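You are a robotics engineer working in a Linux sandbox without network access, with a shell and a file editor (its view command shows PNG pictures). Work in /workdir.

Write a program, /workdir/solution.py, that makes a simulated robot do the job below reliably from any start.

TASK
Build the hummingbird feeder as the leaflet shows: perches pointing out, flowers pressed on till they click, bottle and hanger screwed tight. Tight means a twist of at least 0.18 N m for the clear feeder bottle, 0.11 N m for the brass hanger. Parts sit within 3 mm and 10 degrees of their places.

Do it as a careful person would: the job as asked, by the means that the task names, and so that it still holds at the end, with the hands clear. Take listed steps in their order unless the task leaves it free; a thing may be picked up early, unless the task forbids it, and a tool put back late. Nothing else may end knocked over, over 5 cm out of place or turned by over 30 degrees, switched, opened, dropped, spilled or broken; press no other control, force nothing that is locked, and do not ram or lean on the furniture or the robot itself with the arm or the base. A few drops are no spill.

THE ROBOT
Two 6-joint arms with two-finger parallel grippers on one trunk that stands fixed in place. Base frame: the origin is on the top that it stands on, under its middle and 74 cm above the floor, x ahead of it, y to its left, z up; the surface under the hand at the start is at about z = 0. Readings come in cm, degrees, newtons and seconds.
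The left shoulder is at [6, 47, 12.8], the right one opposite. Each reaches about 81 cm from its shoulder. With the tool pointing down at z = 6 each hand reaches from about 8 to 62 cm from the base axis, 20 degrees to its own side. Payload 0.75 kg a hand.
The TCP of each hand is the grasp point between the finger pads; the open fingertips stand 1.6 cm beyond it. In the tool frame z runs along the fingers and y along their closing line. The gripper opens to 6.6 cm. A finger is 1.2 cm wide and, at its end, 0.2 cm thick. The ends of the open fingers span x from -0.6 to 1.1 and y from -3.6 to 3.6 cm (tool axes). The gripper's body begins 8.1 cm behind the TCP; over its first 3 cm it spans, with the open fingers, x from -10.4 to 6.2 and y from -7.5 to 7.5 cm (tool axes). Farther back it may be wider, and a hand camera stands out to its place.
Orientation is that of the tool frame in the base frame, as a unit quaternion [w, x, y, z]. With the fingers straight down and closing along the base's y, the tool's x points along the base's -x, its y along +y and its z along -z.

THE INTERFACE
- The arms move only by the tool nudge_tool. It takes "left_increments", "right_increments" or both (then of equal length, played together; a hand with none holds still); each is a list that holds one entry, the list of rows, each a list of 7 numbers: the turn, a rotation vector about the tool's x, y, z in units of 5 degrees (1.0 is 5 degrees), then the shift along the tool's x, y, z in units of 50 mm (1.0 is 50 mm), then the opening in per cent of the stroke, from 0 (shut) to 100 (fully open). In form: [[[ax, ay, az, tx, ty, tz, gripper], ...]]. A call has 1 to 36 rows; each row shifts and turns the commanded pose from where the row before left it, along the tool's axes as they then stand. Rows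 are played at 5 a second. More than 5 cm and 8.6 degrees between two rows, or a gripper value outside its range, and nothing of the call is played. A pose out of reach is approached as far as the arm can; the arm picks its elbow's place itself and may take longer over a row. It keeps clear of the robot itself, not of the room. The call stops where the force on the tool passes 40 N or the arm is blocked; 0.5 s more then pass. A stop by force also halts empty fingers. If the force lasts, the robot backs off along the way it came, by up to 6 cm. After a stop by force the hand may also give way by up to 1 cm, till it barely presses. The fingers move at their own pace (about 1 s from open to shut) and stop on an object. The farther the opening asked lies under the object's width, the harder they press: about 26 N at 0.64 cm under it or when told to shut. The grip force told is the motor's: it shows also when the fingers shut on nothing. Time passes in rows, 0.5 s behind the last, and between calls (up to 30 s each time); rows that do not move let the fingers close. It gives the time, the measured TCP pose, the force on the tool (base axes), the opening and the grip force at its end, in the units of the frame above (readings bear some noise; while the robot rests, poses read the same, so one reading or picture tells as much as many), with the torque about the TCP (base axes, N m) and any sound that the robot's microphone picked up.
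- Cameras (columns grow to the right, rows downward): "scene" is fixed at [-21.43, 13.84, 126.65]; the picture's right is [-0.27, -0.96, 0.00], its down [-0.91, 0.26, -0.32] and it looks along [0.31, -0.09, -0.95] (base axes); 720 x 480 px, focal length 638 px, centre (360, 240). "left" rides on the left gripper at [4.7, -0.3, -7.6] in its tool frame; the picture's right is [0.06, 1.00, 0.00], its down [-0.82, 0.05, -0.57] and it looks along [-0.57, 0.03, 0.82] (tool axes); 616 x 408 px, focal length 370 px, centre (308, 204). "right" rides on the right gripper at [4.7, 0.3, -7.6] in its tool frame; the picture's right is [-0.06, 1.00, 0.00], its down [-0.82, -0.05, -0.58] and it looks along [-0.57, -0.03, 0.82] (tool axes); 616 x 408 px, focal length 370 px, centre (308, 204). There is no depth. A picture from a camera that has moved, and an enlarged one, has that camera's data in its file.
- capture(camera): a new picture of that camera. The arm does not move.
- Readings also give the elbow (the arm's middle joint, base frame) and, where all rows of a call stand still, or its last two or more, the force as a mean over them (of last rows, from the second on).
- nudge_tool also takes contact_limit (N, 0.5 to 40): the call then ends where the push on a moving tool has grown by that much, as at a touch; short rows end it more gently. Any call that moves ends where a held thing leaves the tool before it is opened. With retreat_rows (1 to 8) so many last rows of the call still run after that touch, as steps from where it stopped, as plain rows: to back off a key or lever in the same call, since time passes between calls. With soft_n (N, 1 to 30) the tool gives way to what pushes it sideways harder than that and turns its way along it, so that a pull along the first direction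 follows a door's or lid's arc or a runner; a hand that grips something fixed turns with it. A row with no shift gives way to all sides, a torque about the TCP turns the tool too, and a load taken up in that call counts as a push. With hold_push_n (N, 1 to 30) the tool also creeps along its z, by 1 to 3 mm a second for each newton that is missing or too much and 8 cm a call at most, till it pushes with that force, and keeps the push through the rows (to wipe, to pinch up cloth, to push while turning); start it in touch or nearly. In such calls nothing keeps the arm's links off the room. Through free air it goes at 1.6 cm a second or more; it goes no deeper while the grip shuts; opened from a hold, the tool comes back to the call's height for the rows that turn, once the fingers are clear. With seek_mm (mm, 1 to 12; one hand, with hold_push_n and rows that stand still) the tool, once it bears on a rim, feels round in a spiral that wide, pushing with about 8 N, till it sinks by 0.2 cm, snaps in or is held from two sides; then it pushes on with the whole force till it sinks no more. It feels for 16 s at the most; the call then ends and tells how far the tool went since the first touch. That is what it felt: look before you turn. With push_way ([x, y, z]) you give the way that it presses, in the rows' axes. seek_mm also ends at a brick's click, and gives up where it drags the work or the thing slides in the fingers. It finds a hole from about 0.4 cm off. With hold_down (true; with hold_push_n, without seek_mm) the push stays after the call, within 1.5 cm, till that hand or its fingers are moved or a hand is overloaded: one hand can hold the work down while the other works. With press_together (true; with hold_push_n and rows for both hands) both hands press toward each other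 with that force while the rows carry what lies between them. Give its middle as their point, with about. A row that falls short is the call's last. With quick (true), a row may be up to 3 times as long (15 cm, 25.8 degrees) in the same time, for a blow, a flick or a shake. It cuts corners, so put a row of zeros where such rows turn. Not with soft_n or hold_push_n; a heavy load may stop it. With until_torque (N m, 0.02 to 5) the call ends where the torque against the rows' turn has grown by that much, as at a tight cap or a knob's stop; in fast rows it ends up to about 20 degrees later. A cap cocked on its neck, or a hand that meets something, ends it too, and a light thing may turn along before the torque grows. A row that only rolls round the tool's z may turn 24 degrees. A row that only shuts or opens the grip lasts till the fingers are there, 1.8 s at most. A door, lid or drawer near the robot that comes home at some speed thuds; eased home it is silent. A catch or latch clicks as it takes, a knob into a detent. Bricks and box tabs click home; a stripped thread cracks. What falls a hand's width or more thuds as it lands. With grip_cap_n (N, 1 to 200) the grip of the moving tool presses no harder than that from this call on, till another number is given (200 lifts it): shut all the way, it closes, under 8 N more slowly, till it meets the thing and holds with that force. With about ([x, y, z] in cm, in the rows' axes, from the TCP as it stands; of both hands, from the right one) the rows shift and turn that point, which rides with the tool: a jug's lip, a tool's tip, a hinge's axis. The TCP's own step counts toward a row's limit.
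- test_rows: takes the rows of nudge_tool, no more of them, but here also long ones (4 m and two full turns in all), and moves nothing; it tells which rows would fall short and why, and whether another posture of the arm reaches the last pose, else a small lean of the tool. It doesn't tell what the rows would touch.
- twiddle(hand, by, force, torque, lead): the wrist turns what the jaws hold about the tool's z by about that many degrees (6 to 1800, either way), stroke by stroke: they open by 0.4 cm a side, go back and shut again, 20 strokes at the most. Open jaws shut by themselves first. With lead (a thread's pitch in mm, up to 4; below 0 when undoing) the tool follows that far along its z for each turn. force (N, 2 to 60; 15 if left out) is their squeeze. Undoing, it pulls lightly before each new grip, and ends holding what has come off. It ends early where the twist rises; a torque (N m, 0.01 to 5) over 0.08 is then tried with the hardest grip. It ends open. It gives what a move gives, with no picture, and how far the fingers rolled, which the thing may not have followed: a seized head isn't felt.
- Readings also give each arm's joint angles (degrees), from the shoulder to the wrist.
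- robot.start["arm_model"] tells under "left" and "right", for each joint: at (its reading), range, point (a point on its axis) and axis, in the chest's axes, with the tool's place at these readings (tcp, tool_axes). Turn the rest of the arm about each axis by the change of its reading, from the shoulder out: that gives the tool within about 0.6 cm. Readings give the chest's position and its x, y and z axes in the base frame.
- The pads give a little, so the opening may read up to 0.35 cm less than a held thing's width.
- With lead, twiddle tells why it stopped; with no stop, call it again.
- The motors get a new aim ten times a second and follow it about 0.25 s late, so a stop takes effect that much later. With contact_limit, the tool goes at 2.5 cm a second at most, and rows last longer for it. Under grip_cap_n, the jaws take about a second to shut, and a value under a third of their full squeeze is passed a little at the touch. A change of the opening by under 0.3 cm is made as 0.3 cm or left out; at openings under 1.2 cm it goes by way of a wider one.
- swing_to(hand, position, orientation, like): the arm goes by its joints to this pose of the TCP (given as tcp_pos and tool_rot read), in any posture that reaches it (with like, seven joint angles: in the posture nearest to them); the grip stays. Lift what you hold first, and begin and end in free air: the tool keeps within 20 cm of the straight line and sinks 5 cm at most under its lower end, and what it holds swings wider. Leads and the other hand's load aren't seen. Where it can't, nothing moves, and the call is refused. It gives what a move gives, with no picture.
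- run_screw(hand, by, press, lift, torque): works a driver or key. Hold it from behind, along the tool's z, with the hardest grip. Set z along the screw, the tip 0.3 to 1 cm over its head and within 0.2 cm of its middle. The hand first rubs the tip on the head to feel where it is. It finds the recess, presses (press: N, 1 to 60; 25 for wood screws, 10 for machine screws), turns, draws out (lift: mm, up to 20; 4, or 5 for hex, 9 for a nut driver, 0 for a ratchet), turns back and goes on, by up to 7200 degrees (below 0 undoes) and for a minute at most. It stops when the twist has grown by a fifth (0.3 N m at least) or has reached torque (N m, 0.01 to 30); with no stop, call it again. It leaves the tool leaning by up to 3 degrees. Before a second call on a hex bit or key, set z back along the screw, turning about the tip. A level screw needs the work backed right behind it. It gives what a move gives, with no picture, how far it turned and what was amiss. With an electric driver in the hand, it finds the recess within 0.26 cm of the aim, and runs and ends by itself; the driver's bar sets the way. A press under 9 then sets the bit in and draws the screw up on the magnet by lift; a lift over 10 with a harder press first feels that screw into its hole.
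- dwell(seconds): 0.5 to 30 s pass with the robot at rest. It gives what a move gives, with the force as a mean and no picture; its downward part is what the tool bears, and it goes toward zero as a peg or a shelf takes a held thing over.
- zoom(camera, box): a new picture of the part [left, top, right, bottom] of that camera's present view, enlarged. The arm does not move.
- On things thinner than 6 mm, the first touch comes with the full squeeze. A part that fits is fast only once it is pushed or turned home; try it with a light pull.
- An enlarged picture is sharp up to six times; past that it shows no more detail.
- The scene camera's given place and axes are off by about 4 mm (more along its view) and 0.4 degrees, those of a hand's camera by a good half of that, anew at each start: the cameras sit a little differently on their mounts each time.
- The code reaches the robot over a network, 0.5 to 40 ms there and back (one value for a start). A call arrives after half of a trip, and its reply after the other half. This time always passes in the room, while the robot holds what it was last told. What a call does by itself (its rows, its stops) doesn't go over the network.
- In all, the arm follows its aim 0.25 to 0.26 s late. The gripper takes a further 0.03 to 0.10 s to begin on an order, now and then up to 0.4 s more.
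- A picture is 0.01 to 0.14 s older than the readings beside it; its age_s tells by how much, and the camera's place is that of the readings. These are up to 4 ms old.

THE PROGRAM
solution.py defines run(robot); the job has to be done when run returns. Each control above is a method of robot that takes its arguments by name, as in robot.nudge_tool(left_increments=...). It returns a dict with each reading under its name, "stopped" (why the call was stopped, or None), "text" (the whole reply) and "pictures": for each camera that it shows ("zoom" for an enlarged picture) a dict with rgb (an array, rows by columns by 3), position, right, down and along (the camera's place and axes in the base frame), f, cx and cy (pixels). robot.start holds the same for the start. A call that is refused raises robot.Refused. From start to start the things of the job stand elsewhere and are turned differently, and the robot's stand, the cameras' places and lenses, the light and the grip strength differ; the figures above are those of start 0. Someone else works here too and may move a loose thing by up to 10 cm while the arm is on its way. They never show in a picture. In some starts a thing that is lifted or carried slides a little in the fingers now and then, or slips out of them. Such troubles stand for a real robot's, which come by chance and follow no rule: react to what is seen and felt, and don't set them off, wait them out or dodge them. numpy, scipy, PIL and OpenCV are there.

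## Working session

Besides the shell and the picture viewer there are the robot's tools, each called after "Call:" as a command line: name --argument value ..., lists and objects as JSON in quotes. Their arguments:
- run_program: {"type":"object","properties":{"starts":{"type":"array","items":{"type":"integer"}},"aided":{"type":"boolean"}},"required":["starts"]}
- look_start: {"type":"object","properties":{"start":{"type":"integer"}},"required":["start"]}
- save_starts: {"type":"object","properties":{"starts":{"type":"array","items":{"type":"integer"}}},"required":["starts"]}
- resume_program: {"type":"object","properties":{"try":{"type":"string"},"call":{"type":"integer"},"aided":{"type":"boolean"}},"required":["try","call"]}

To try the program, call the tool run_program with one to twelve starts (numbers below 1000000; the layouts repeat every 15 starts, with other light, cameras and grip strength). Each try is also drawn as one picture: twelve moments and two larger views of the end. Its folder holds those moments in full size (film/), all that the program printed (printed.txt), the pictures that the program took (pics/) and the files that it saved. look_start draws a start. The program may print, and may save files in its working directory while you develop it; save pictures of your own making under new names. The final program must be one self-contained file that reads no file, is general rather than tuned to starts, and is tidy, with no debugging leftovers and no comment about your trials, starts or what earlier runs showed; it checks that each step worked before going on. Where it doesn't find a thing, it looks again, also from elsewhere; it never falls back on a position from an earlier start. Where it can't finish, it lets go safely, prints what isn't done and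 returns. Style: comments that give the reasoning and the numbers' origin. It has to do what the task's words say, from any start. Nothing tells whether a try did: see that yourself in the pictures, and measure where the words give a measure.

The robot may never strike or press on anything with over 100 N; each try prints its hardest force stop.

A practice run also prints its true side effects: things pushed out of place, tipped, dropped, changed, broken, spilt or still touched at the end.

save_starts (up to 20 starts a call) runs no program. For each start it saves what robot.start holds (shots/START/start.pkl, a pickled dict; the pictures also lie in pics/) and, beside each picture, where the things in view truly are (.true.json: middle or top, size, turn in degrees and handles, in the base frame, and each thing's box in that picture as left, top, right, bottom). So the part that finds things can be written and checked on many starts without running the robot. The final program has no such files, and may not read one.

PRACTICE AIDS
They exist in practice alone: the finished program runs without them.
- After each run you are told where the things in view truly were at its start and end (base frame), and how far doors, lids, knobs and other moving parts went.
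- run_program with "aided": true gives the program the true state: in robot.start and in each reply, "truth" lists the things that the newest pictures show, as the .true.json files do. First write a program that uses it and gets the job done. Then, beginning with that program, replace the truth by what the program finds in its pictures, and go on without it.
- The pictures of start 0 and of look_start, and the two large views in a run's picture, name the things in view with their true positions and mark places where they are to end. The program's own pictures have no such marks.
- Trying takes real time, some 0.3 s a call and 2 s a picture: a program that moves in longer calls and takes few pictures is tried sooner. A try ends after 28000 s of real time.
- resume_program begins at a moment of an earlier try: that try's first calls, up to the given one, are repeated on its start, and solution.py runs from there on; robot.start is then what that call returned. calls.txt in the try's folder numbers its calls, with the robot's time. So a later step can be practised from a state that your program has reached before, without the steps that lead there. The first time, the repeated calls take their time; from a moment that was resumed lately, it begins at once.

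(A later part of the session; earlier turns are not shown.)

```bash
cd /workdir; cat src/h_hands.py
```

```text
# ----------------------------------------------------------------------------
# Getting about, getting to know the table, and taking and leaving things.
# ----------------------------------------------------------------------------

Grip = namedtuple("Grip", "on_part on_pad opening width release pitches")

# Where the pads close, as (x, z) on the part and in the tool; the opening before the
# grip, in it and after it; and the hand's pitches (degrees), the best first.
# What is screwed in lies on the tool's axis, so that the last joint alone turns it.
GRIPS = dict(base=Grip((0, 3.2), (0.3, 1.0), 4.0, 2.11, 3.6, (0,)),
             perch=Grip((0, 1.2), (0.3, 1.14), 3.6, 1.52, 2.8, (10, 20, 0, -10, 30, -20)),
             flower=Grip((0.27, 1.45), (0.1, 0.75), 4.4, 2.45, 3.8, (0, 10, -10, 20, 30)),
             gasket=Grip((0, 0.2), (0.3, 1.17), 5.4, 2.6, 4.3, (0, 10, -10)),
             bottle=Grip((0, 10), (0, 0.42), STROKE, 5.45, STROKE, (0,)),
             cup=Grip((0, 1.5), (0.2, 0.82), STROKE, 5.15, STROKE, (0, 10, -10, 20)),
             hanger=Grip((0, 0.9), (0, 1.17), 4.0, 2.25, 4.0, (0,)))
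SQUASHED = [make_gasket(width) for width in (2.5, 2.6, 2.7, 2.8, 2.9)]
FEEDER_R = 11.1  # to the ends of the perches' bars


def grip_pose(kind, pitch, yaw=0.0):
    """The tool's pose in a part's axes."""
    (x, z), (pad_x, pad_z) = GRIPS[kind][:2]
    return upright(0, 0, 0, yaw) @ hand_pose((x, 0, z), 0, pitch * DEG) @ pose((-pad_x, 0, -pad_z))


def turns_of(kind, frame):
    """The poses in which a part looks the same; twelve for a round one."""
    period = LOOKS[kind].period or 30 * DEG
    return [frame @ upright(0, 0, 0, k * period) for k in range(round(2 * np.pi / period))]


class Worker:
    def __init__(self, robot):
        self.arms, self.room, self.busy = [Arm(robot, side) for side in ("left", "right")], Room(), None
        self.tried, self.mishaps = None, []  # the last (arm, pose) gone to, and those where trouble followed

    def nearest(self, point):
        return min(self.arms, key=lambda arm: norm(point - arm.shoulder))

    def move(self, arm, *stops, **options):
        if not arm.go(*stops, **options):
            raise Trouble(f"the {arm.side} arm was stopped: {arm.reply['stopped'] or 'out of reach'}")

    def travel(self, arm, goal):
        """Takes a hand to a pose by a free way. One arm works at a time; the other is parked."""
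        if self.busy not in (None, arm):
            self.park(self.busy)
        self.busy, self.tried, stops = arm, (arm, goal), self.room.route(arm, goal)
        if stops is None:
            raise Trouble(f"there is no free way for the {arm.side} arm")
        self.move(arm, *stops)

    def park(self, arm):
        self.travel(arm, hand_pose((30, 47 * arm.sign, 30), 0))
        self.busy = None

    def effort(self, arm, tool, points, posts, limit=56):
        """How awkward a pose is (inf: not to be had): stretched, cramped, or with the wrist wound up."""
        reach = norm((tool[:3, 3] - arm.length * tool[:3, 2] - arm.shoulder)[:2])
        way = (tool, raised(tool, 2), backed(tool, 3), backed(tool, 5))
        if reach > limit or any(self.room.clearance(arm, one, points, posts) < 0 for one in way):
            return np.inf
        body = self.room.clearance(arm, tool, points[:len(BODY)], posts)
        failed = sum(one is arm and norm((other - tool)[:2, 3]) < 3 and norm(offset(other, tool)[3:]) < 8 * DEG
                     for one, other in self.mishaps)
        return 0.3 * max(0, reach - 44) + max(0, 2 - body) + (arm.inverse(tool)[5] / np.pi) ** 2 + failed ** 2

    def view_of(self, point, distance, arm=None, yaws=np.arange(12) * 30 * DEG, pitch=15, roll=0):
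        """A picture from this far, with the point in its upper half, which the fingers leave free."""
        options, posts = [], self.room.posts()
        for one in [arm] if arm else [one for one in self.arms if one.load] or self.arms:
            one.opening = one.opening if one.load else STROKE
            points = hand_points(max(one.opening, one.width), one.load)
            sight = np.array([-0.3, 0.42, 0.86] if one.load else [-0.33, 0, 0.94])  # past the load, if any
            for yaw, farther in product(yaws, (0, 5, 10)):
                tool = hand_pose((0, 0, 0), yaw, pitch * DEG) @ pose(axes=rot((roll * DEG, 0, 0)))
                tool[:3, 3] = point - apply(tool, one.mount[:3, 3] + (distance + farther) * sight)
                if self.room.clearance(one, tool, points, posts) > 1:
                    turn = abs(one.inverse(tool)[5] - one.joints[5])
                    options.append((self.effort(one, tool, points, posts) + turn + farther / 2 + 2 * (one is not self.busy),
                                    one, tool))
        for effort, one, tool in sorted(options, key=lambda option: option[0])[:3]:
            if effort < np.inf and self.room.route(one, tool):
                self.travel(one, tool)
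                return one.look()
        return None

    def overview(self, aside=0):
        """Pictures of the whole table, with the fingertips above the leaflet's top at 26.5 cm."""
        self.busy = None
        for arm in self.arms:
            arm.opening = STROKE
            self.move(arm, raised(arm.hand, max(0, 29 - arm.hand[2, 3])), hand_pose((30, 47 * arm.sign, 30), 0))
        views = []
        for arm in self.arms:
            for x, y, yaw, pitch in ((30, 32, -100, 10), (24, 18, -160, 10), (12, 16, -60, 15),
                                     (26, 14, -15, 5), (32, 20, 50, 10), (16, 8, 95, 15)):
                self.move(arm, hand_pose((x + aside, y * arm.sign, 29.5), (yaw - 3 * aside) * arm.sign * DEG, pitch * DEG),
                          pace=4.2)
                views.append(arm.look())
            self.move(arm, hand_pose((30, 47 * arm.sign, 30), 0), pace=4.2)
            balance([view for view in views if view.arm is arm])
        return views

    def get_bearings(self, aside=0):
        """Calibrates both arms on the base, first from high up, then from near; finds all things."""
        room, views, sightings = self.room, self.overview(aside), []

        def note(view, spread):
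            fits = [locate(view, "base", frame, spread, turns=3, reaches=(16, 12, 8, 5, 3, 2.5, 2.5))
                    for frame in candidates([view], "base")[:2] if shown(view, "base", frame) > 0.6]
            for fit in sorted(fits, key=lambda fit: -fit.quality)[:1]:
                if fit.quality > 0.5:
                    room.base = room.base or Thing("base", flat(fit.place))
                    same = min(turns_of("base", fit.place), key=lambda frame: norm(offset(frame, room.base.frame)[3:]))
                    sightings.append((view.arm, view.joints, locate(view, "base", same, spread, reaches=(3, 2.5))))

        room.base = None
        for view in views:
            note(view, (2, 2, 2, 5, 5, 8))  # the hands truly lie up to 6 degrees off their readings
        if len(sightings) < 2:
            raise Trouble("the feeder's base is not to be seen")
        room.base.frame = calibrate(sightings, room.base.frame)[0]
        room.leaflet = find_leaflet(views)
        self.take_stock(views)
        for arm in self.arms:
            bearing = np.arctan2(*(room.base.frame[:3, 3] - arm.shoulder)[1::-1])
            for turn, pitch, roll in ((130, 5, -8), (65, 20, 8), (0, -5, 0), (-65, 20, -8), (-130, 5, 8)):
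                view = self.view_of(room.base.frame[:3, 3], 21, arm, [bearing + arm.sign * turn * DEG], pitch, roll)
                if view:
                    views.append(view)
                    note(view, (1, 1, 1, 2, 2, 8))
        room.base.frame, misfits = calibrate(sightings, room.base.frame)
        # Six numbers that each miss by one deviation make a misfit of 2.4.
        if any(sum(misfit < 4 for misfit, seen in zip(misfits, sightings) if seen[0] is arm) < 4 for arm in self.arms):
            raise Trouble("the pictures of the base do not agree")
        room.leaflet = find_leaflet(views)
        self.take_stock(views)

    def take_stock(self, views, kinds=PARTS):
        """Puts what the views show in the place of the loose parts that they ought to show."""
        room = self.room
        for kind in kinds:
            built = [room.base.frame @ thing.frame for thing in room.built if thing.kind == kind]
            seen = [frame for frame in find(views, kind) if norm(frame[:2, 3] - room.base.frame[:2, 3]) > 6.5
                    and all(norm(frame[:2, 3] - other[:2, 3]) > 2 for other in built)]
            unseen = [thing.frame for thing in room.loose if thing.kind == kind
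                      and all(shown(view, kind, thing.frame) < 0.9 for view in views)
                      and all(norm(thing.frame[:2, 3] - frame[:2, 3]) > 2 for frame in seen)]
            room.loose = [thing for thing in room.loose if thing.kind != kind]
            room.loose += [Thing(kind, frame) for frame in (seen + unseen)[:LOOKS[kind].count - len(built)]]
            for frame in seen:
                fit = confirm(views, "rest", flat(frame), [(kind, frame)]) if frame[2, 3] else None
                room.rest = Thing("rest", flat(fit.place)) if fit else room.rest

    def count(self, kind):
        return sum(thing.kind == kind for thing in self.room.loose + self.room.built)

    def search(self, kind, near):
        """Looks for a missing part round where it was last, from two sides, then all over the table."""
        views = []
        for yaws in (np.arange(6) * 30 * DEG, np.arange(6, 12) * 30 * DEG):
            views += filter(None, [self.view_of(near * (1, 1, 0), 34, yaws=yaws, pitch=20)])
            if views:
                self.take_stock(views, [kind])
            if self.count(kind) == LOOKS[kind].count:
                return
        if self.busy:
            self.park(self.busy)
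        self.take_stock(self.overview(aside=len(self.mishaps) % 3 * 3))

    def see_base(self, view):
        """Finds the base anew in a picture, near where it was. False if it isn't there.

        The bottle hides much of it; from then on, all that is fixed to it counts too.
        Screwing may spin it, but by then it looks the same every fifth of a turn.
        """
        room, frame = self.room, flat(self.room.base.frame)
        screwed = any(thing.kind == "bottle" for thing in room.built)
        fixed = [thing for thing in room.built if screwed and thing.fast and thing.kind in ("perch", "flower", "bottle")]
        shape = MODEL["base"] + [solid.moved(thing.frame) for thing in fixed for solid in MODEL[thing.kind]]
        for wide in (False, True, False):
            spread, reaches = (0.8, (24, 16, 10, 6, 3)) if wide else (0.2, (8, 5, 3, 2.5))
            fit = locate(view, "base", frame, (spread, spread, 0.08, 0.2, 0.2, 5 if screwed else 7 * spread),
                         [(thing.kind, frame @ thing.frame) for thing in room.built if thing not in fixed],
                         6 if screwed else 1, reaches, shape)
            if wide:
                frame = flat(fit.place)
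            elif fit.quality > 0.55:
                room.base.frame = fit.place
                return True
        return False

    def refind_base(self):
        room = self.room
        for yaws in (np.arange(12) * 30 * DEG, np.arange(6) * 30 * DEG, np.arange(6, 12) * 30 * DEG):
            view, last = self.view_of(room.base.frame[:3, 3], 32, yaws=yaws), room.base.frame
            for frame in [last, *candidates([view], "base")[:2]] if view else ():
                room.base.frame = min(turns_of("base", frame), key=lambda other: norm(offset(other, last)[3:]))
                if self.see_base(view):
                    return
            room.base.frame = last
        raise Trouble("the base is not to be found")

    def take(self, arm, thing, grip):
        """Picks up a loose part with the tool at this pose in the part's axes."""
        kind, room = thing.kind, self.room
        arm.opening = GRIPS[kind].opening
        self.travel(arm, backed(thing.frame @ grip, 5))
        view = arm.look()
        fit = locate(view, kind, thing.frame, (0.6, 0.6, 0.08, 0.2, 0.2, 6 if LOOKS[kind].period else 0.01),
                     reaches=(24, 16, 10, 6, 3, 2.5))
        if fit.quality < 0.55:
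            room.loose.remove(thing)
            self.take_stock([view], [kind])
            self.move(arm, backed(arm.hand, 3))
            if self.count(kind) < LOOKS[kind].count:
                self.search(kind, thing.frame[:3, 3])
            raise Trouble(f"the {kind} is no longer where it was")
        thing.frame = flat(fit.place, fit.place[2, 3])
        goal = thing.frame @ grip
        goal = raised(goal, max(0, 0.06 - apply(goal, (0, 0, 1.62))[2]))  # the fingertips stay off the table
        self.move(arm, backed(raised(goal, 1.2), 1))
        if not arm.approach(goal, 0.15, 2):
            raise Trouble(f"the hand met something on its way to the {kind}")
        room.loose.remove(thing)
        self.close(arm, kind, thing.frame, grip)
        self.move(arm, backed(arm.goal, 3), pace=1.5)

    def close(self, arm, kind, frame, grip):
        """Shuts the fingers on a part at this pose. The jaws centre it and square it."""
        arm.taken = pose((inv(arm.hand) @ frame)[:3, 3] * (1, 0, 1), inv(grip)[:3, :3])
        arm.load = Thing(kind, arm.taken)
        # The rubber ring is held by the jaws' place alone, with 3 N, so that it stays nearly round.
        arm.grip(GRIPS[kind].width if kind == "gasket" else 0)
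        if not self.holds(arm, anyhow=True):
            raise Trouble(f"the fingers missed the {kind}")

    def holds(self, arm, anyhow=False):
        """Whether the fingers stand as wide as their load is; the pads give by up to 0.35 cm."""
        if arm.load is None or arm.width < 0.25:
            return False
        if arm.load.kind == "gasket":
            return arm.reply[arm.side + "_grasp_force"] > 1
        return anyhow or abs(arm.width - GRIPS[arm.load.kind].width) < 0.35

    def see_load(self, arm, view):
        """Finds how the held part sits in the fingers, and whether it has slid there."""
        kind, eye = arm.load.kind, view.camera @ inv(arm.mount)
        turn, view.load = 1.5 if LOOKS[kind].period else 0.01, []
        shapes, spread = [MODEL[kind]], (0.1, 0.04, 0.05, 0.7, 1.2, turn)
        if kind == "gasket":  # as it is squashed, the ring may ride up the fingers
            shapes, spread = SQUASHED, (0.03, 0.04, 0.25, 0.7, 0.6, turn)
        fit = max((locate(view, kind, eye @ arm.taken, spread, reaches=(10, 6, 3, 2.5), shape=shape) for shape in shapes),
                  key=lambda fit: fit.quality)
        slid = locate(view, kind, eye @ arm.taken, (0.4, 0.05, 0.3, 1, 6, turn), reaches=(24, 16, 10, 6, 3, 2.5), shape=fit.solids)
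        if slid.quality > fit.quality + 0.06:
            fit, arm.taken = slid, inv(eye) @ slid.place
        if fit.quality < 0.3 or not self.holds(arm):
            raise Trouble(f"the {kind} is not seen in the fingers")
        arm.load.frame, view.load = inv(eye) @ fit.place, [(fit.solids, fit.frame)]
        return fit.place

    def let_go(self, arm):
        """Opens the fingers without a load on them, and lifts them clear. Returns the part's pose."""
        load, frame = arm.load, arm.hand @ arm.load.frame
        arm.relax()
        arm.grip(GRIPS[load.kind].release)
        arm.load = None
        self.move(arm, backed(arm.hand, 5), pace=2)
        return frame

    def put_down(self, arm, frame):
        kind, goal = arm.load.kind, frame @ inv(arm.load.frame)
        self.travel(arm, backed(goal, 3))
        self.move(arm, raised(goal, 0.3), pace=1)
        arm.lean(2, goal)
        self.room.loose.append(Thing(kind, flat(self.let_go(arm))))
        self.take_stock([arm.look()], [kind])

    def free_spot(self, kind, near, uses, without=None, lane=()):
        """The handiest place near a point, for these (arm, grip), with 2.5 cm of bare table round the part."""
        points, posts = hand_points(GRIPS[kind].opening), self.room.posts(without)
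        feeder = [(*point[:2], FEEDER_R, 3) for point in (self.room.base.frame[:3, 3], *lane)]
        spots = block(np.arange(4, 37, 2), np.arange(-36, 37, 2), [0.5])
        spots = spots[self.room.gaps(spots, np.vstack([self.room.posts(), feeder])) > radius_of(kind) + 2.5]
        least, best = np.inf, None
        for spot, yaw in product(spots[np.argsort(norm(spots - near))], np.arange(8) * 45 * DEG):
            frame, cost = upright(*spot[:2], 0, yaw), 0.25 * norm((spot - near)[:2])
            for arm, grip in uses:
                cost += self.effort(arm, frame @ grip, points, posts) if cost < least else 0
            if cost < least:
                least, best = cost, frame
        if best is None:
            raise Trouble(f"there is no room to put the {kind} down")
        return best

    def lay_aside(self, arm):
        """Puts the held part down where it can be taken again."""
        self.put_down(arm, self.free_spot(arm.load.kind, arm.hand[:3, 3], [(arm, inv(arm.load.frame))]))

    def shift(self, thing, user, lane=()):
        """Moves a loose part to a free spot where the arm that needs it can take it well."""
        kind, posts = thing.kind, self.room.posts(thing)
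        points = hand_points(GRIPS[kind].opening)
        # Near a turret the hand has to lean far out, even if the jaws then meet the part askew.
        square = dict(perch=90, flower=72).get(kind, 15)
        takes = [(self.effort(arm, thing.frame @ grip, points, posts) + abs(pitch) / 10 + abs(wrap(yaw, square)) / 8, arm, grip)
                 for arm in self.arms for pitch in (0, 15, -15, 30, -30, 38, 45, -45) for yaw in range(0, 360, 18 if kind == "flower" else 15)
                 for grip in [grip_pose(kind, pitch, yaw * DEG)]]
        effort, arm, grip = min(takes, key=lambda take: take[0])
        if effort == np.inf:
            raise Trouble(f"the {kind} is out of reach")
        uses = [(arm, grip), (user, grip_pose(kind, GRIPS[kind].pitches[0]))]
        spot = self.free_spot(kind, thing.frame[:3, 3], uses, thing, lane)
        self.take(arm, thing, grip)
        self.put_down(arm, spot)

    def shift_base(self, goal):
        """Lifts the base by its neck, just off the table, and sets it down at this pose."""
        room, points = self.room, hand_points(GRIPS["base"].opening)
        start = flat(room.base.frame)
        change = np.r_[goal[:2, 3] - start[:2, 3], 0, wrap(yaw_of(goal) - yaw_of(start))]
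        way = [upright(*(np.r_[start[:3, 3], yaw_of(start)] + share * change)) for share in np.linspace(0, 1, 9)]
        options, posts = [], room.posts(room.base)
        posts = posts[norm(posts[:, :2] - start[:2, 3]) > FEEDER_R - 0.5]  # what is built in rides along
        for arm, yaw in product(self.arms, np.arange(24) * 15 * DEG):
            tools = [frame @ grip_pose("base", 0, yaw) for frame in way]
            if np.abs(np.diff([arm.inverse(tool)[5] for tool in tools])).max() < np.pi:
                options.append((max(self.effort(arm, tool, points, posts, 58) for tool in tools) + (arm is not self.busy),
                                arm, grip_pose("base", 0, yaw)))
        effort, arm, grip = min(options, key=lambda option: option[0])
        if effort == np.inf:
            raise Trouble("the base can't be taken by its neck")
        arm.opening = GRIPS["base"].opening
        self.travel(arm, raised(start @ grip, 5))
        if not self.see_base(arm.look()):
            raise Trouble("the base is no longer where it was")
        start = flat(room.base.frame)
        self.move(arm, raised(start @ grip, 2.2))
        arm.approach(start @ grip, 0.15, 2)
        try:
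            self.close(arm, "base", start, grip)
            self.move(arm, *(raised(frame @ grip, 0.6) for frame in (start, *way[1:])), pace=2)
            self.move(arm, raised(goal @ grip, 0.05), pace=0.5)
        finally:
            room.base.frame = flat(self.let_go(arm))
        if not self.see_base(arm.look()):
            self.refind_base()

    def make_room(self, arm):
        """Brings the base within easy reach of an arm, with room all round for the perches."""
        room, here = self.room, flat(self.room.base.frame)
        fixed = np.vstack([FIXED, *([(*room.rest.frame[:2, 3], 4.3, 2)] if room.rest else [])])
        loose = [thing for thing in room.loose if thing.kind != "gasket"]

        def lane(spot):
            return np.linspace(here[:3, 3], spot, 6) + EZ / 2

        def spare(spot, posts):
            """The room to spare at the end; on the way there may be as little as there is now."""
            gaps = room.gaps(lane(spot), posts) - FEEDER_R
            return min(gaps[-1], gaps.min() if gaps.min() < gaps[0] - 0.1 else np.inf)

        def in_way(spot):
            return [thing for thing, posts in zip(loose, own) if spare(spot, posts) < 0.4 * (thing.kind == "bottle")]

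        def cost(spot):
            """In the same coin as effort(). Past 50 cm from the shoulder the arm is too weak for screwing."""
            reach, way = norm((spot - arm.shoulder)[:2]), norm(spot - here[:3, 3])
            return (0.5 * max(0, reach - 46) + 3 * max(0, reach - 50.5) + max(0, 1.5 - spare(spot, fixed))
                    + sum(6 if thing.kind == "bottle" else 3 for thing in in_way(spot)) + 0.1 * way + (way > 0))

        own = [posts_of(thing.kind, thing.frame) for thing in loose]
        spots = here[:3, 3] + block(np.arange(-6, 7), np.arange(-14, 15), [0])
        spot = min((spot for spot in spots if spare(spot, fixed) > 0.4), default=here[:3, 3], key=cost)
        for thing in in_way(spot):
            self.shift(thing, self.nearest(thing.frame[:3, 3]), lane(spot))
        if norm(spot - here[:3, 3]) > 0:
            self.shift_base(upright(*spot, yaw_of(here)))
```

```bash
cd /workdir; cat src/i_job.py
```

```text
# ----------------------------------------------------------------------------
# The job, in the leaflet's order.
# ----------------------------------------------------------------------------

BOTTLE_Z = DECK_Z + 0.4  # on the gasket

# Each part's seats on the base, and the height of the tip that it goes over.
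# The leaflet draws each flower with a petal 18 degrees off its peg's line.
SEATS = dict(perch=([upright(*PEG_R * heading(k * FIFTH)[:2], TAB_Z, k * FIFTH) for k in range(5)], PEG_Z),
             flower=([upright(*NIPPLE_R * heading(k * FIFTH)[:2], DECK_Z, 18 * DEG) for k in range(5)], NIPPLE_Z),
             gasket=([upright(0, 0, DECK_Z)], NECK_Z), bottle=([upright(0, 0, BOTTLE_Z)], NECK_Z),
             cup=([upright(0, 0, BOTTLE_Z + LID_Z + 0.1)], BOTTLE_Z + STUD_Z),
             hanger=([upright(0, 0, BOTTLE_Z + LID_Z + 2.1)], BOTTLE_Z + STUD_Z))

# By how much the twist has to rise (N m: the task's figure and three times the reading's
# scatter), the push (N) that keeps the feeder from turning on the table meanwhile, and
# the turns after which the thread is surely run down.
SCREWS = dict(bottle=(0.25, 20, 3), hanger=(0.17, 15, 4))


class Builder(Worker):
    def __init__(self, robot):
        super().__init__(robot)
        self.running, self.snug = [], 0  # of the present screw: twists while it ran; strokes since it sat down

    def free_seats(self, kind):
        return [seat for seat in SEATS[kind][0] if all(
            thing.kind != kind or norm(thing.frame[:2, 3] - seat[:2, 3]) > 1 for thing in self.room.built)]

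    def seat_efforts(self, arm, kind, grip, base):
        """For each free seat, the effort and the pose of its handiest turn."""
        points, posts, out = hand_points(GRIPS[kind].release), self.room.posts(base=base), []
        for seat in self.free_seats(kind):
            # With the camera over the base's middle, a picture shows the part and its seat together.
            outward = seat[:3, 3] * (1, 1, 0) / max(norm(seat[:2, 3]), 1)
            above = raised(base, 2 * (kind == "gasket"))  # that one is let go over the neck
            out.append(min(((self.effort(arm, above @ turned @ grip, points, posts, 52.5)
                             + 1.5 * (norm(outward) - turned[:3, 0] @ outward), turned)
                            for turned in turns_of(kind, seat)), key=lambda option: option[0]))
        return out

    def choose(self, kind):
        """The easiest arm, part, grip and seat; or None, after making the base or a part handier."""
        room, points, takes, plans = self.room, hand_points(GRIPS[kind].opening), [], []
        things = [thing for thing in room.loose if thing.kind == kind]
        for arm, (rank, pitch) in product(self.arms, enumerate(GRIPS[kind].pitches)):
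            grip = grip_pose(kind, pitch)
            effort, thing, frame = min(((self.effort(arm, frame @ grip, points, room.posts(thing)), thing, frame)
                                        for thing in things for frame in turns_of(kind, thing.frame)),
                                       key=lambda option: option[0])
            if effort < np.inf:
                takes.append((effort + 0.6 * rank, arm, grip))
                plans += [(takes[-1][0] + more + 2 * (arm is not self.busy), arm, thing, frame, grip, seat)
                          for more, seat in self.seat_efforts(arm, kind, grip, room.base.frame) if more < np.inf]
        if plans:
            _, arm, thing, thing.frame, grip, seat = min(plans, key=lambda plan: plan[0])
            return arm, thing, grip, seat
        if takes and len(SEATS[kind][0]) > 1:
            _, arm, grip = min(takes, key=lambda take: take[0])
            here = flat(room.base.frame)
            gains = {turn: sum(1 / (3 + effort) for effort, _ in
                               self.seat_efforts(arm, kind, grip, here @ upright(0, 0, 0, turn * DEG))) * (1 - abs(turn) / 900)
                     for turn in range(-150, 151, 15)}
            if max(gains.values()) > 0:
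                return self.shift_base(here @ upright(0, 0, 0, max(gains, key=gains.get) * DEG))
        return self.shift(things[0], self.nearest(room.base.frame[:3, 3]))

    def see_both(self, arm, seat):
        """One picture of the held part and the base. Returns how far (cm) the part is beside its seat."""
        view = arm.look()
        place = self.see_load(arm, view)
        if not self.see_base(view):
            raise Trouble("the base is no longer where it was")
        return norm(offset(self.room.base.frame @ seat, place)[:2])

    def enter(self, arm, seat, grip):
        """Lines the held part up by sight and starts it over its peg. Returns the hand's pose at the seat."""
        def goal(place):
            return flat(self.room.base.frame, self.room.base.frame[2, 3]) @ place @ inv(arm.load.frame)

        kind = arm.load.kind
        entry = SEATS[kind][1] - seat[2, 3]
        self.travel(arm, raised(goal(seat), entry + 2.5))
        self.see_both(arm, seat)
        slide = offset(inv(grip), arm.load.frame)
        if norm(slide[:2]) > (0.25 if kind in SCREWS else 0.6) or norm(slide[3:5]) > (3 if kind in SCREWS else 12) * DEG:
            raise Trouble(f"the {kind} has slid in the fingers")
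        # The picture tells least along the camera's line of sight, so later tries aim beside it.
        for aside in ((0, 0), (0, 0), (0.1, 0), (-0.1, 0), (0, 0.1), (0, -0.1)):
            aimed = seat @ pose((*aside, 0))
            # The parts go on with 0.13 cm of error and no more; the arm repeats to about 0.06 cm.
            for allowed in (0.07, 0.09, 0.11, 0.13):
                if not arm.approach(raised(goal(aimed), entry + 0.25), 0.06):
                    raise Trouble(f"the {kind} met something above its seat")
                if self.see_both(arm, aimed) < allowed:
                    break
            if kind == "gasket":  # squashed, it would cock on the neck; let go, it springs round and drops on
                return None
            home = arm.goal.copy()
            home[2, 3] = goal(aimed)[2, 3]
            # Half a centimetre on, a part that has missed bears about 10 N and lags behind.
            # One that lags less stands on the tip's slope, and slides on with a little more.
            for push in (0, 4):
                if not arm.lean(push, raised(home, entry - 0.55)) or arm.hand[2, 3] - arm.goal[2, 3] > 0.48:
                    break
                if arm.hand[2, 3] - arm.goal[2, 3] < 0.2:
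                    return home
            arm.relax()
            self.move(arm, raised(arm.hand, 1.2), pace=1)
            self.see_both(arm, seat)
        raise Trouble(f"the {kind} will not go on")

    def press(self, arm):
        """Presses a flower till it clicks: at about 12 N; past 20 N it slides in the fingers."""
        for push in (10, 15, 20):
            if not arm.clicked:
                arm.lean(push)
        if not arm.clicked:
            raise Trouble("the flower did not click")

    def stroke(self, arm, thing):
        """Turns a screw in by steps, as far as the wrist goes. True once it is tight.

        The push lends the feeder the friction on the table that bears the twist. Under a
        light one it spins before the thread comes to harm, so those steps can be long.
        The twist is read off the last joint's spring, to 0.02 N m. It holds that joint's
        friction too, so only the rise above its value in the running thread counts.
        """
        wanted, push, turns = SCREWS[thing.kind]
        self.snug = self.snug or int(len(self.running) > 18 * turns)
        angle, limit, push = (4 * DEG, wanted, min(push + 3 * (self.snug - 1), 26)) if self.snug else (20 * DEG, 0.07, 6)
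        arm.lean(push)
        rises = [0.0]
        while len(rises) <= 20 and arm.joints[5] - angle > arm.range[0, 5] + 3 * DEG:
            if not arm.roll(angle) or not self.holds(arm):
                raise Trouble(f"the {thing.kind} can't be turned")
            thing.frame = upright(0, 0, thing.frame[2, 3], yaw_of(inv(self.room.base.frame) @ arm.hand @ arm.load.frame))
            twist, known = STIFFNESS[5] * wrap(arm.joints - arm.inverse(arm.aim))[5], self.running
            rises.append(twist - (min(np.median(known[-15:]), np.median(known[:8]) + 0.06) if len(known) > 4 else 0.16))
            if min(rises[-2:]) > limit or rises[-1] > limit + 0.05:
                self.snug += 1
                return self.snug > 1
            self.running += [] if self.snug else [twist]
        # A twist that stays up means that the feeder spun; one that is gone, a false alarm.
        self.snug = self.snug + 1 if self.snug and np.median(rises[-5:]) > 0.06 else 0
        return False

    def fetch(self, kind):
        """Brings a part and starts it over its peg. Returns the arm, or None if it only made ready."""
        room = self.room
        if not any(thing.kind == kind for thing in room.loose):
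            self.search(kind, room.base.frame[:3, 3])
        if not any(thing.kind == kind for thing in room.loose):
            for thing in (Thing(kind, seat) for seat in self.free_seats(kind)):
                view = self.view_of((room.base.frame @ thing.frame)[:3, 3], 20)
                if view and (kind == "gasket" or self.see_seated(view, thing) is not None):  # a gasket may be cocked
                    return room.built.append(thing)
            raise Trouble(f"no {kind} is to be found")
        plan = self.choose(kind)
        if plan is None:
            return None
        arm, thing, grip, seat = plan
        self.take(arm, thing, grip)
        self.see_load(arm, arm.look())
        arm.clicked, self.running, self.snug = False, [], 0
        home = self.enter(arm, seat, grip)
        room.built.append(Thing(kind, seat))
        if kind in ("perch", "flower", "cup"):
            arm.lean(4, home, pace=0.5)
        return arm

    def see_seated(self, view, thing):
        """Fits a built-in part. Returns its pose on the base, or None if it is not on its seat."""
        room, kind = self.room, thing.kind
        if not self.see_base(view):
            raise Trouble("the base is no longer where it was")
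        others = [("base", room.base.frame), *((other.kind, room.base.frame @ other.frame) for other in room.built
                                               if other is not thing and other.kind != "gasket")]
        fit = locate(view, kind, room.base.frame @ thing.frame, (0.1, 0.1, 0.3, 1, 1, 10 if LOOKS[kind].period else 0.01),
                     others, LOOKS[kind].fits)
        return inv(room.base.frame) @ fit.place if fit.quality > 0.5 else None

    def take_again(self, thing):
        """Grips a part anew that is on its seat but not yet home. Returns the arm."""
        room, kind = self.room, thing.kind
        points, posts = hand_points(GRIPS[kind].release), room.posts(thing)
        ways = []
        for arm, seat, (rank, pitch) in product(self.arms, turns_of(kind, thing.frame), enumerate(GRIPS[kind].pitches)):
            grip = grip_pose(kind, pitch)
            tool = room.base.frame @ seat @ grip
            # A screw is taken with the wrist wound back, but short of its stop, for a long stroke.
            wound = wrap(arm.inverse(tool)[5] + 20 * DEG) * (kind in SCREWS)
            ways.append((self.effort(arm, tool, points, posts) + rank - wound + 3 * (arm is not self.busy), arm, seat, grip))
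        _, arm, seat, grip = min(ways, key=lambda way: way[0])
        thing.frame, arm.opening = seat, GRIPS[kind].release
        self.travel(arm, backed(room.base.frame @ seat @ grip, 5))
        seen = self.see_seated(arm.look(), thing)
        if seen is None:
            room.built.remove(thing)
            raise Trouble(f"the {kind} is not on its seat")
        frame = room.base.frame @ upright(*seat[:2, 3], seen[2, 3], yaw_of(seen))
        self.move(arm, raised(frame @ grip, 2.2))
        arm.approach(frame @ grip, 0.1, 3)
        self.close(arm, kind, frame, grip)
        if kind not in SCREWS:
            arm.lean(4, room.base.frame @ seat @ grip, pace=0.5)
        return arm

    def tamp(self, thing):
        """Pushes a cocked gasket down, fingertips astride the neck, across the way that they stood last."""
        room, arm, thing.tries = self.room, self.busy, thing.tries + 1
        if thing.tries > 7:
            room.built.remove(thing)
            raise Trouble("the gasket will not lie flat")
        arm.opening = 2.45  # the neck is 2.2 wide, the ring's hole 2.4
        points, posts, across = hand_points(arm.opening), room.posts(thing), yaw_of(arm.hand) + 80 * DEG
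        tips = [hand_pose((0, 0, DECK_Z + 0.45), yaw) @ pose((-0.33, 0, -1.62)) for yaw in np.arange(24) * 15 * DEG]
        tip = min(tips, key=lambda tip: self.effort(arm, room.base.frame @ tip, points, posts)
                  + 3 * abs(wrap(yaw_of(room.base.frame @ tip) - across, np.pi)))
        self.travel(arm, raised(room.base.frame @ tip, 6))
        if not self.see_base(arm.look()):
            raise Trouble("the base is no longer where it was")
        self.move(arm, raised(room.base.frame @ tip, 3.5))
        if not arm.approach(raised(room.base.frame @ tip, 2.3), 0.08, 3):
            raise Trouble("the hand met something above the gasket")
        arm.lean(3, room.base.frame @ tip)
        arm.relax()
        self.move(arm, raised(arm.hand, 6), pace=2)
        return arm

    def add(self, kind):
        """Builds in one part, or goes on with one, and checks by sight that it is down on its seat."""
        room = self.room
        if room.built and not room.built[-1].fast:
            arm = (self.tamp if kind == "gasket" else self.take_again)(room.built[-1])
        else:
            arm = self.fetch(kind)
        if arm is None:
            return
        thing = room.built[-1]
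        if kind == "flower":
            self.press(arm)
        done = kind not in SCREWS or self.stroke(arm, thing)
        if arm.load:
            self.let_go(arm)
        seen = self.see_seated(arm.look(), thing)
        if seen is None and kind != "gasket":
            raise Trouble(f"the {kind} is not seen on its seat")
        if kind in SCREWS:
            thing.frame = upright(0, 0, thing.frame[2, 3], yaw_of(seen))
        # The task allows 0.3 cm; a picture tells the height to about 0.1 cm.
        thing.fast = done and seen is not None and (kind in SCREWS or seen[2, 3] - thing.frame[2, 3] < 0.2)

    def recover(self):
        """Gets the hand clear and empty after a trouble, and looks how things now stand."""
        arm, room = self.busy, self.room
        if arm is None:
            return
        load, near, seated = arm.load, arm.hand[:3, 3], bool(room.built) and not room.built[-1].fast
        arm.relax()
        if self.holds(arm, anyhow=True) and not seated:
            arm.go(raised(arm.hand, 3), pace=1.5)
            with suppress(Trouble):
                self.see_load(arm, arm.look())
            with suppress(Trouble):
                self.refind_base()
            if self.holds(arm, anyhow=True):
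                self.lay_aside(arm)
        arm.grip(GRIPS[load.kind].release if load else arm.opening)
        arm.load = None
        arm.go(raised(arm.hand, 5), pace=2)
        if load and self.count(load.kind) < LOOKS[load.kind].count:
            self.search(load.kind, near)
        self.refind_base()

    def missing(self, kind):
        return len(SEATS[kind][0]) - sum(thing.kind == kind and thing.fast for thing in self.room.built)

    def prepare(self, kinds):
        """Makes room for the arm on whose side these parts lie."""
        places = [thing.frame[:3, 3] for thing in self.room.loose if thing.kind in kinds]
        self.make_room(self.nearest(np.mean(places or [self.room.base.frame[:3, 3]], axis=0)))

    def attempt(self, action, *arguments):
        """Runs a step. After a trouble it clears up and returns False."""
        for again in range(4):
            try:
                self.tried = None
                action(*arguments)
                return not again
            except Trouble as trouble:
                print(f"Trouble: {trouble}.")
                self.mishaps += [self.tried] if self.tried else []
                action, arguments = self.recover, ()
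        raise Trouble("the hand can't get clear")

    def build(self):
        try:
            self.get_bearings()
        except Trouble as trouble:
            print(f"Trouble: {trouble}.")
            self.get_bearings(aside=5)
        for kind in SEATS:
            if kind in ("perch", "gasket"):
                any(self.attempt(self.prepare, PARTS[:2] if kind == "perch" else PARTS[2:]) for _ in range(3))
            troubles = 0
            for _ in range(30):
                if self.missing(kind) and troubles < 8:
                    troubles += not self.attempt(self.add, kind)
            if self.missing(kind):
                raise Trouble(f"the {kind} could not be built in")

    def withdraw(self):
        """Sets down what the hand still holds, straight below it, and parks the arm."""
        arm = self.busy
        if arm is None:
            return
        if self.holds(arm, anyhow=True):
            arm.go(raised(arm.hand, -(arm.hand @ arm.load.frame)[2, 3]), pace=0.4, contact_limit=20)
        if arm.load:
            self.let_go(arm)
        self.park(arm)


def run(robot):
    builder = Builder(robot)
    for stage in (builder.build, builder.withdraw):
        try:
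            stage()
        except Exception as trouble:  # whatever it was, the hand must not stay in the work
            print(f"Stopped: {trouble!r}")
    left = [f"{builder.missing(kind)} x {kind}" for kind in SEATS if builder.missing(kind)]
    print(f"Not built in: {', '.join(left)}." if left else "The feeder is built.")
```

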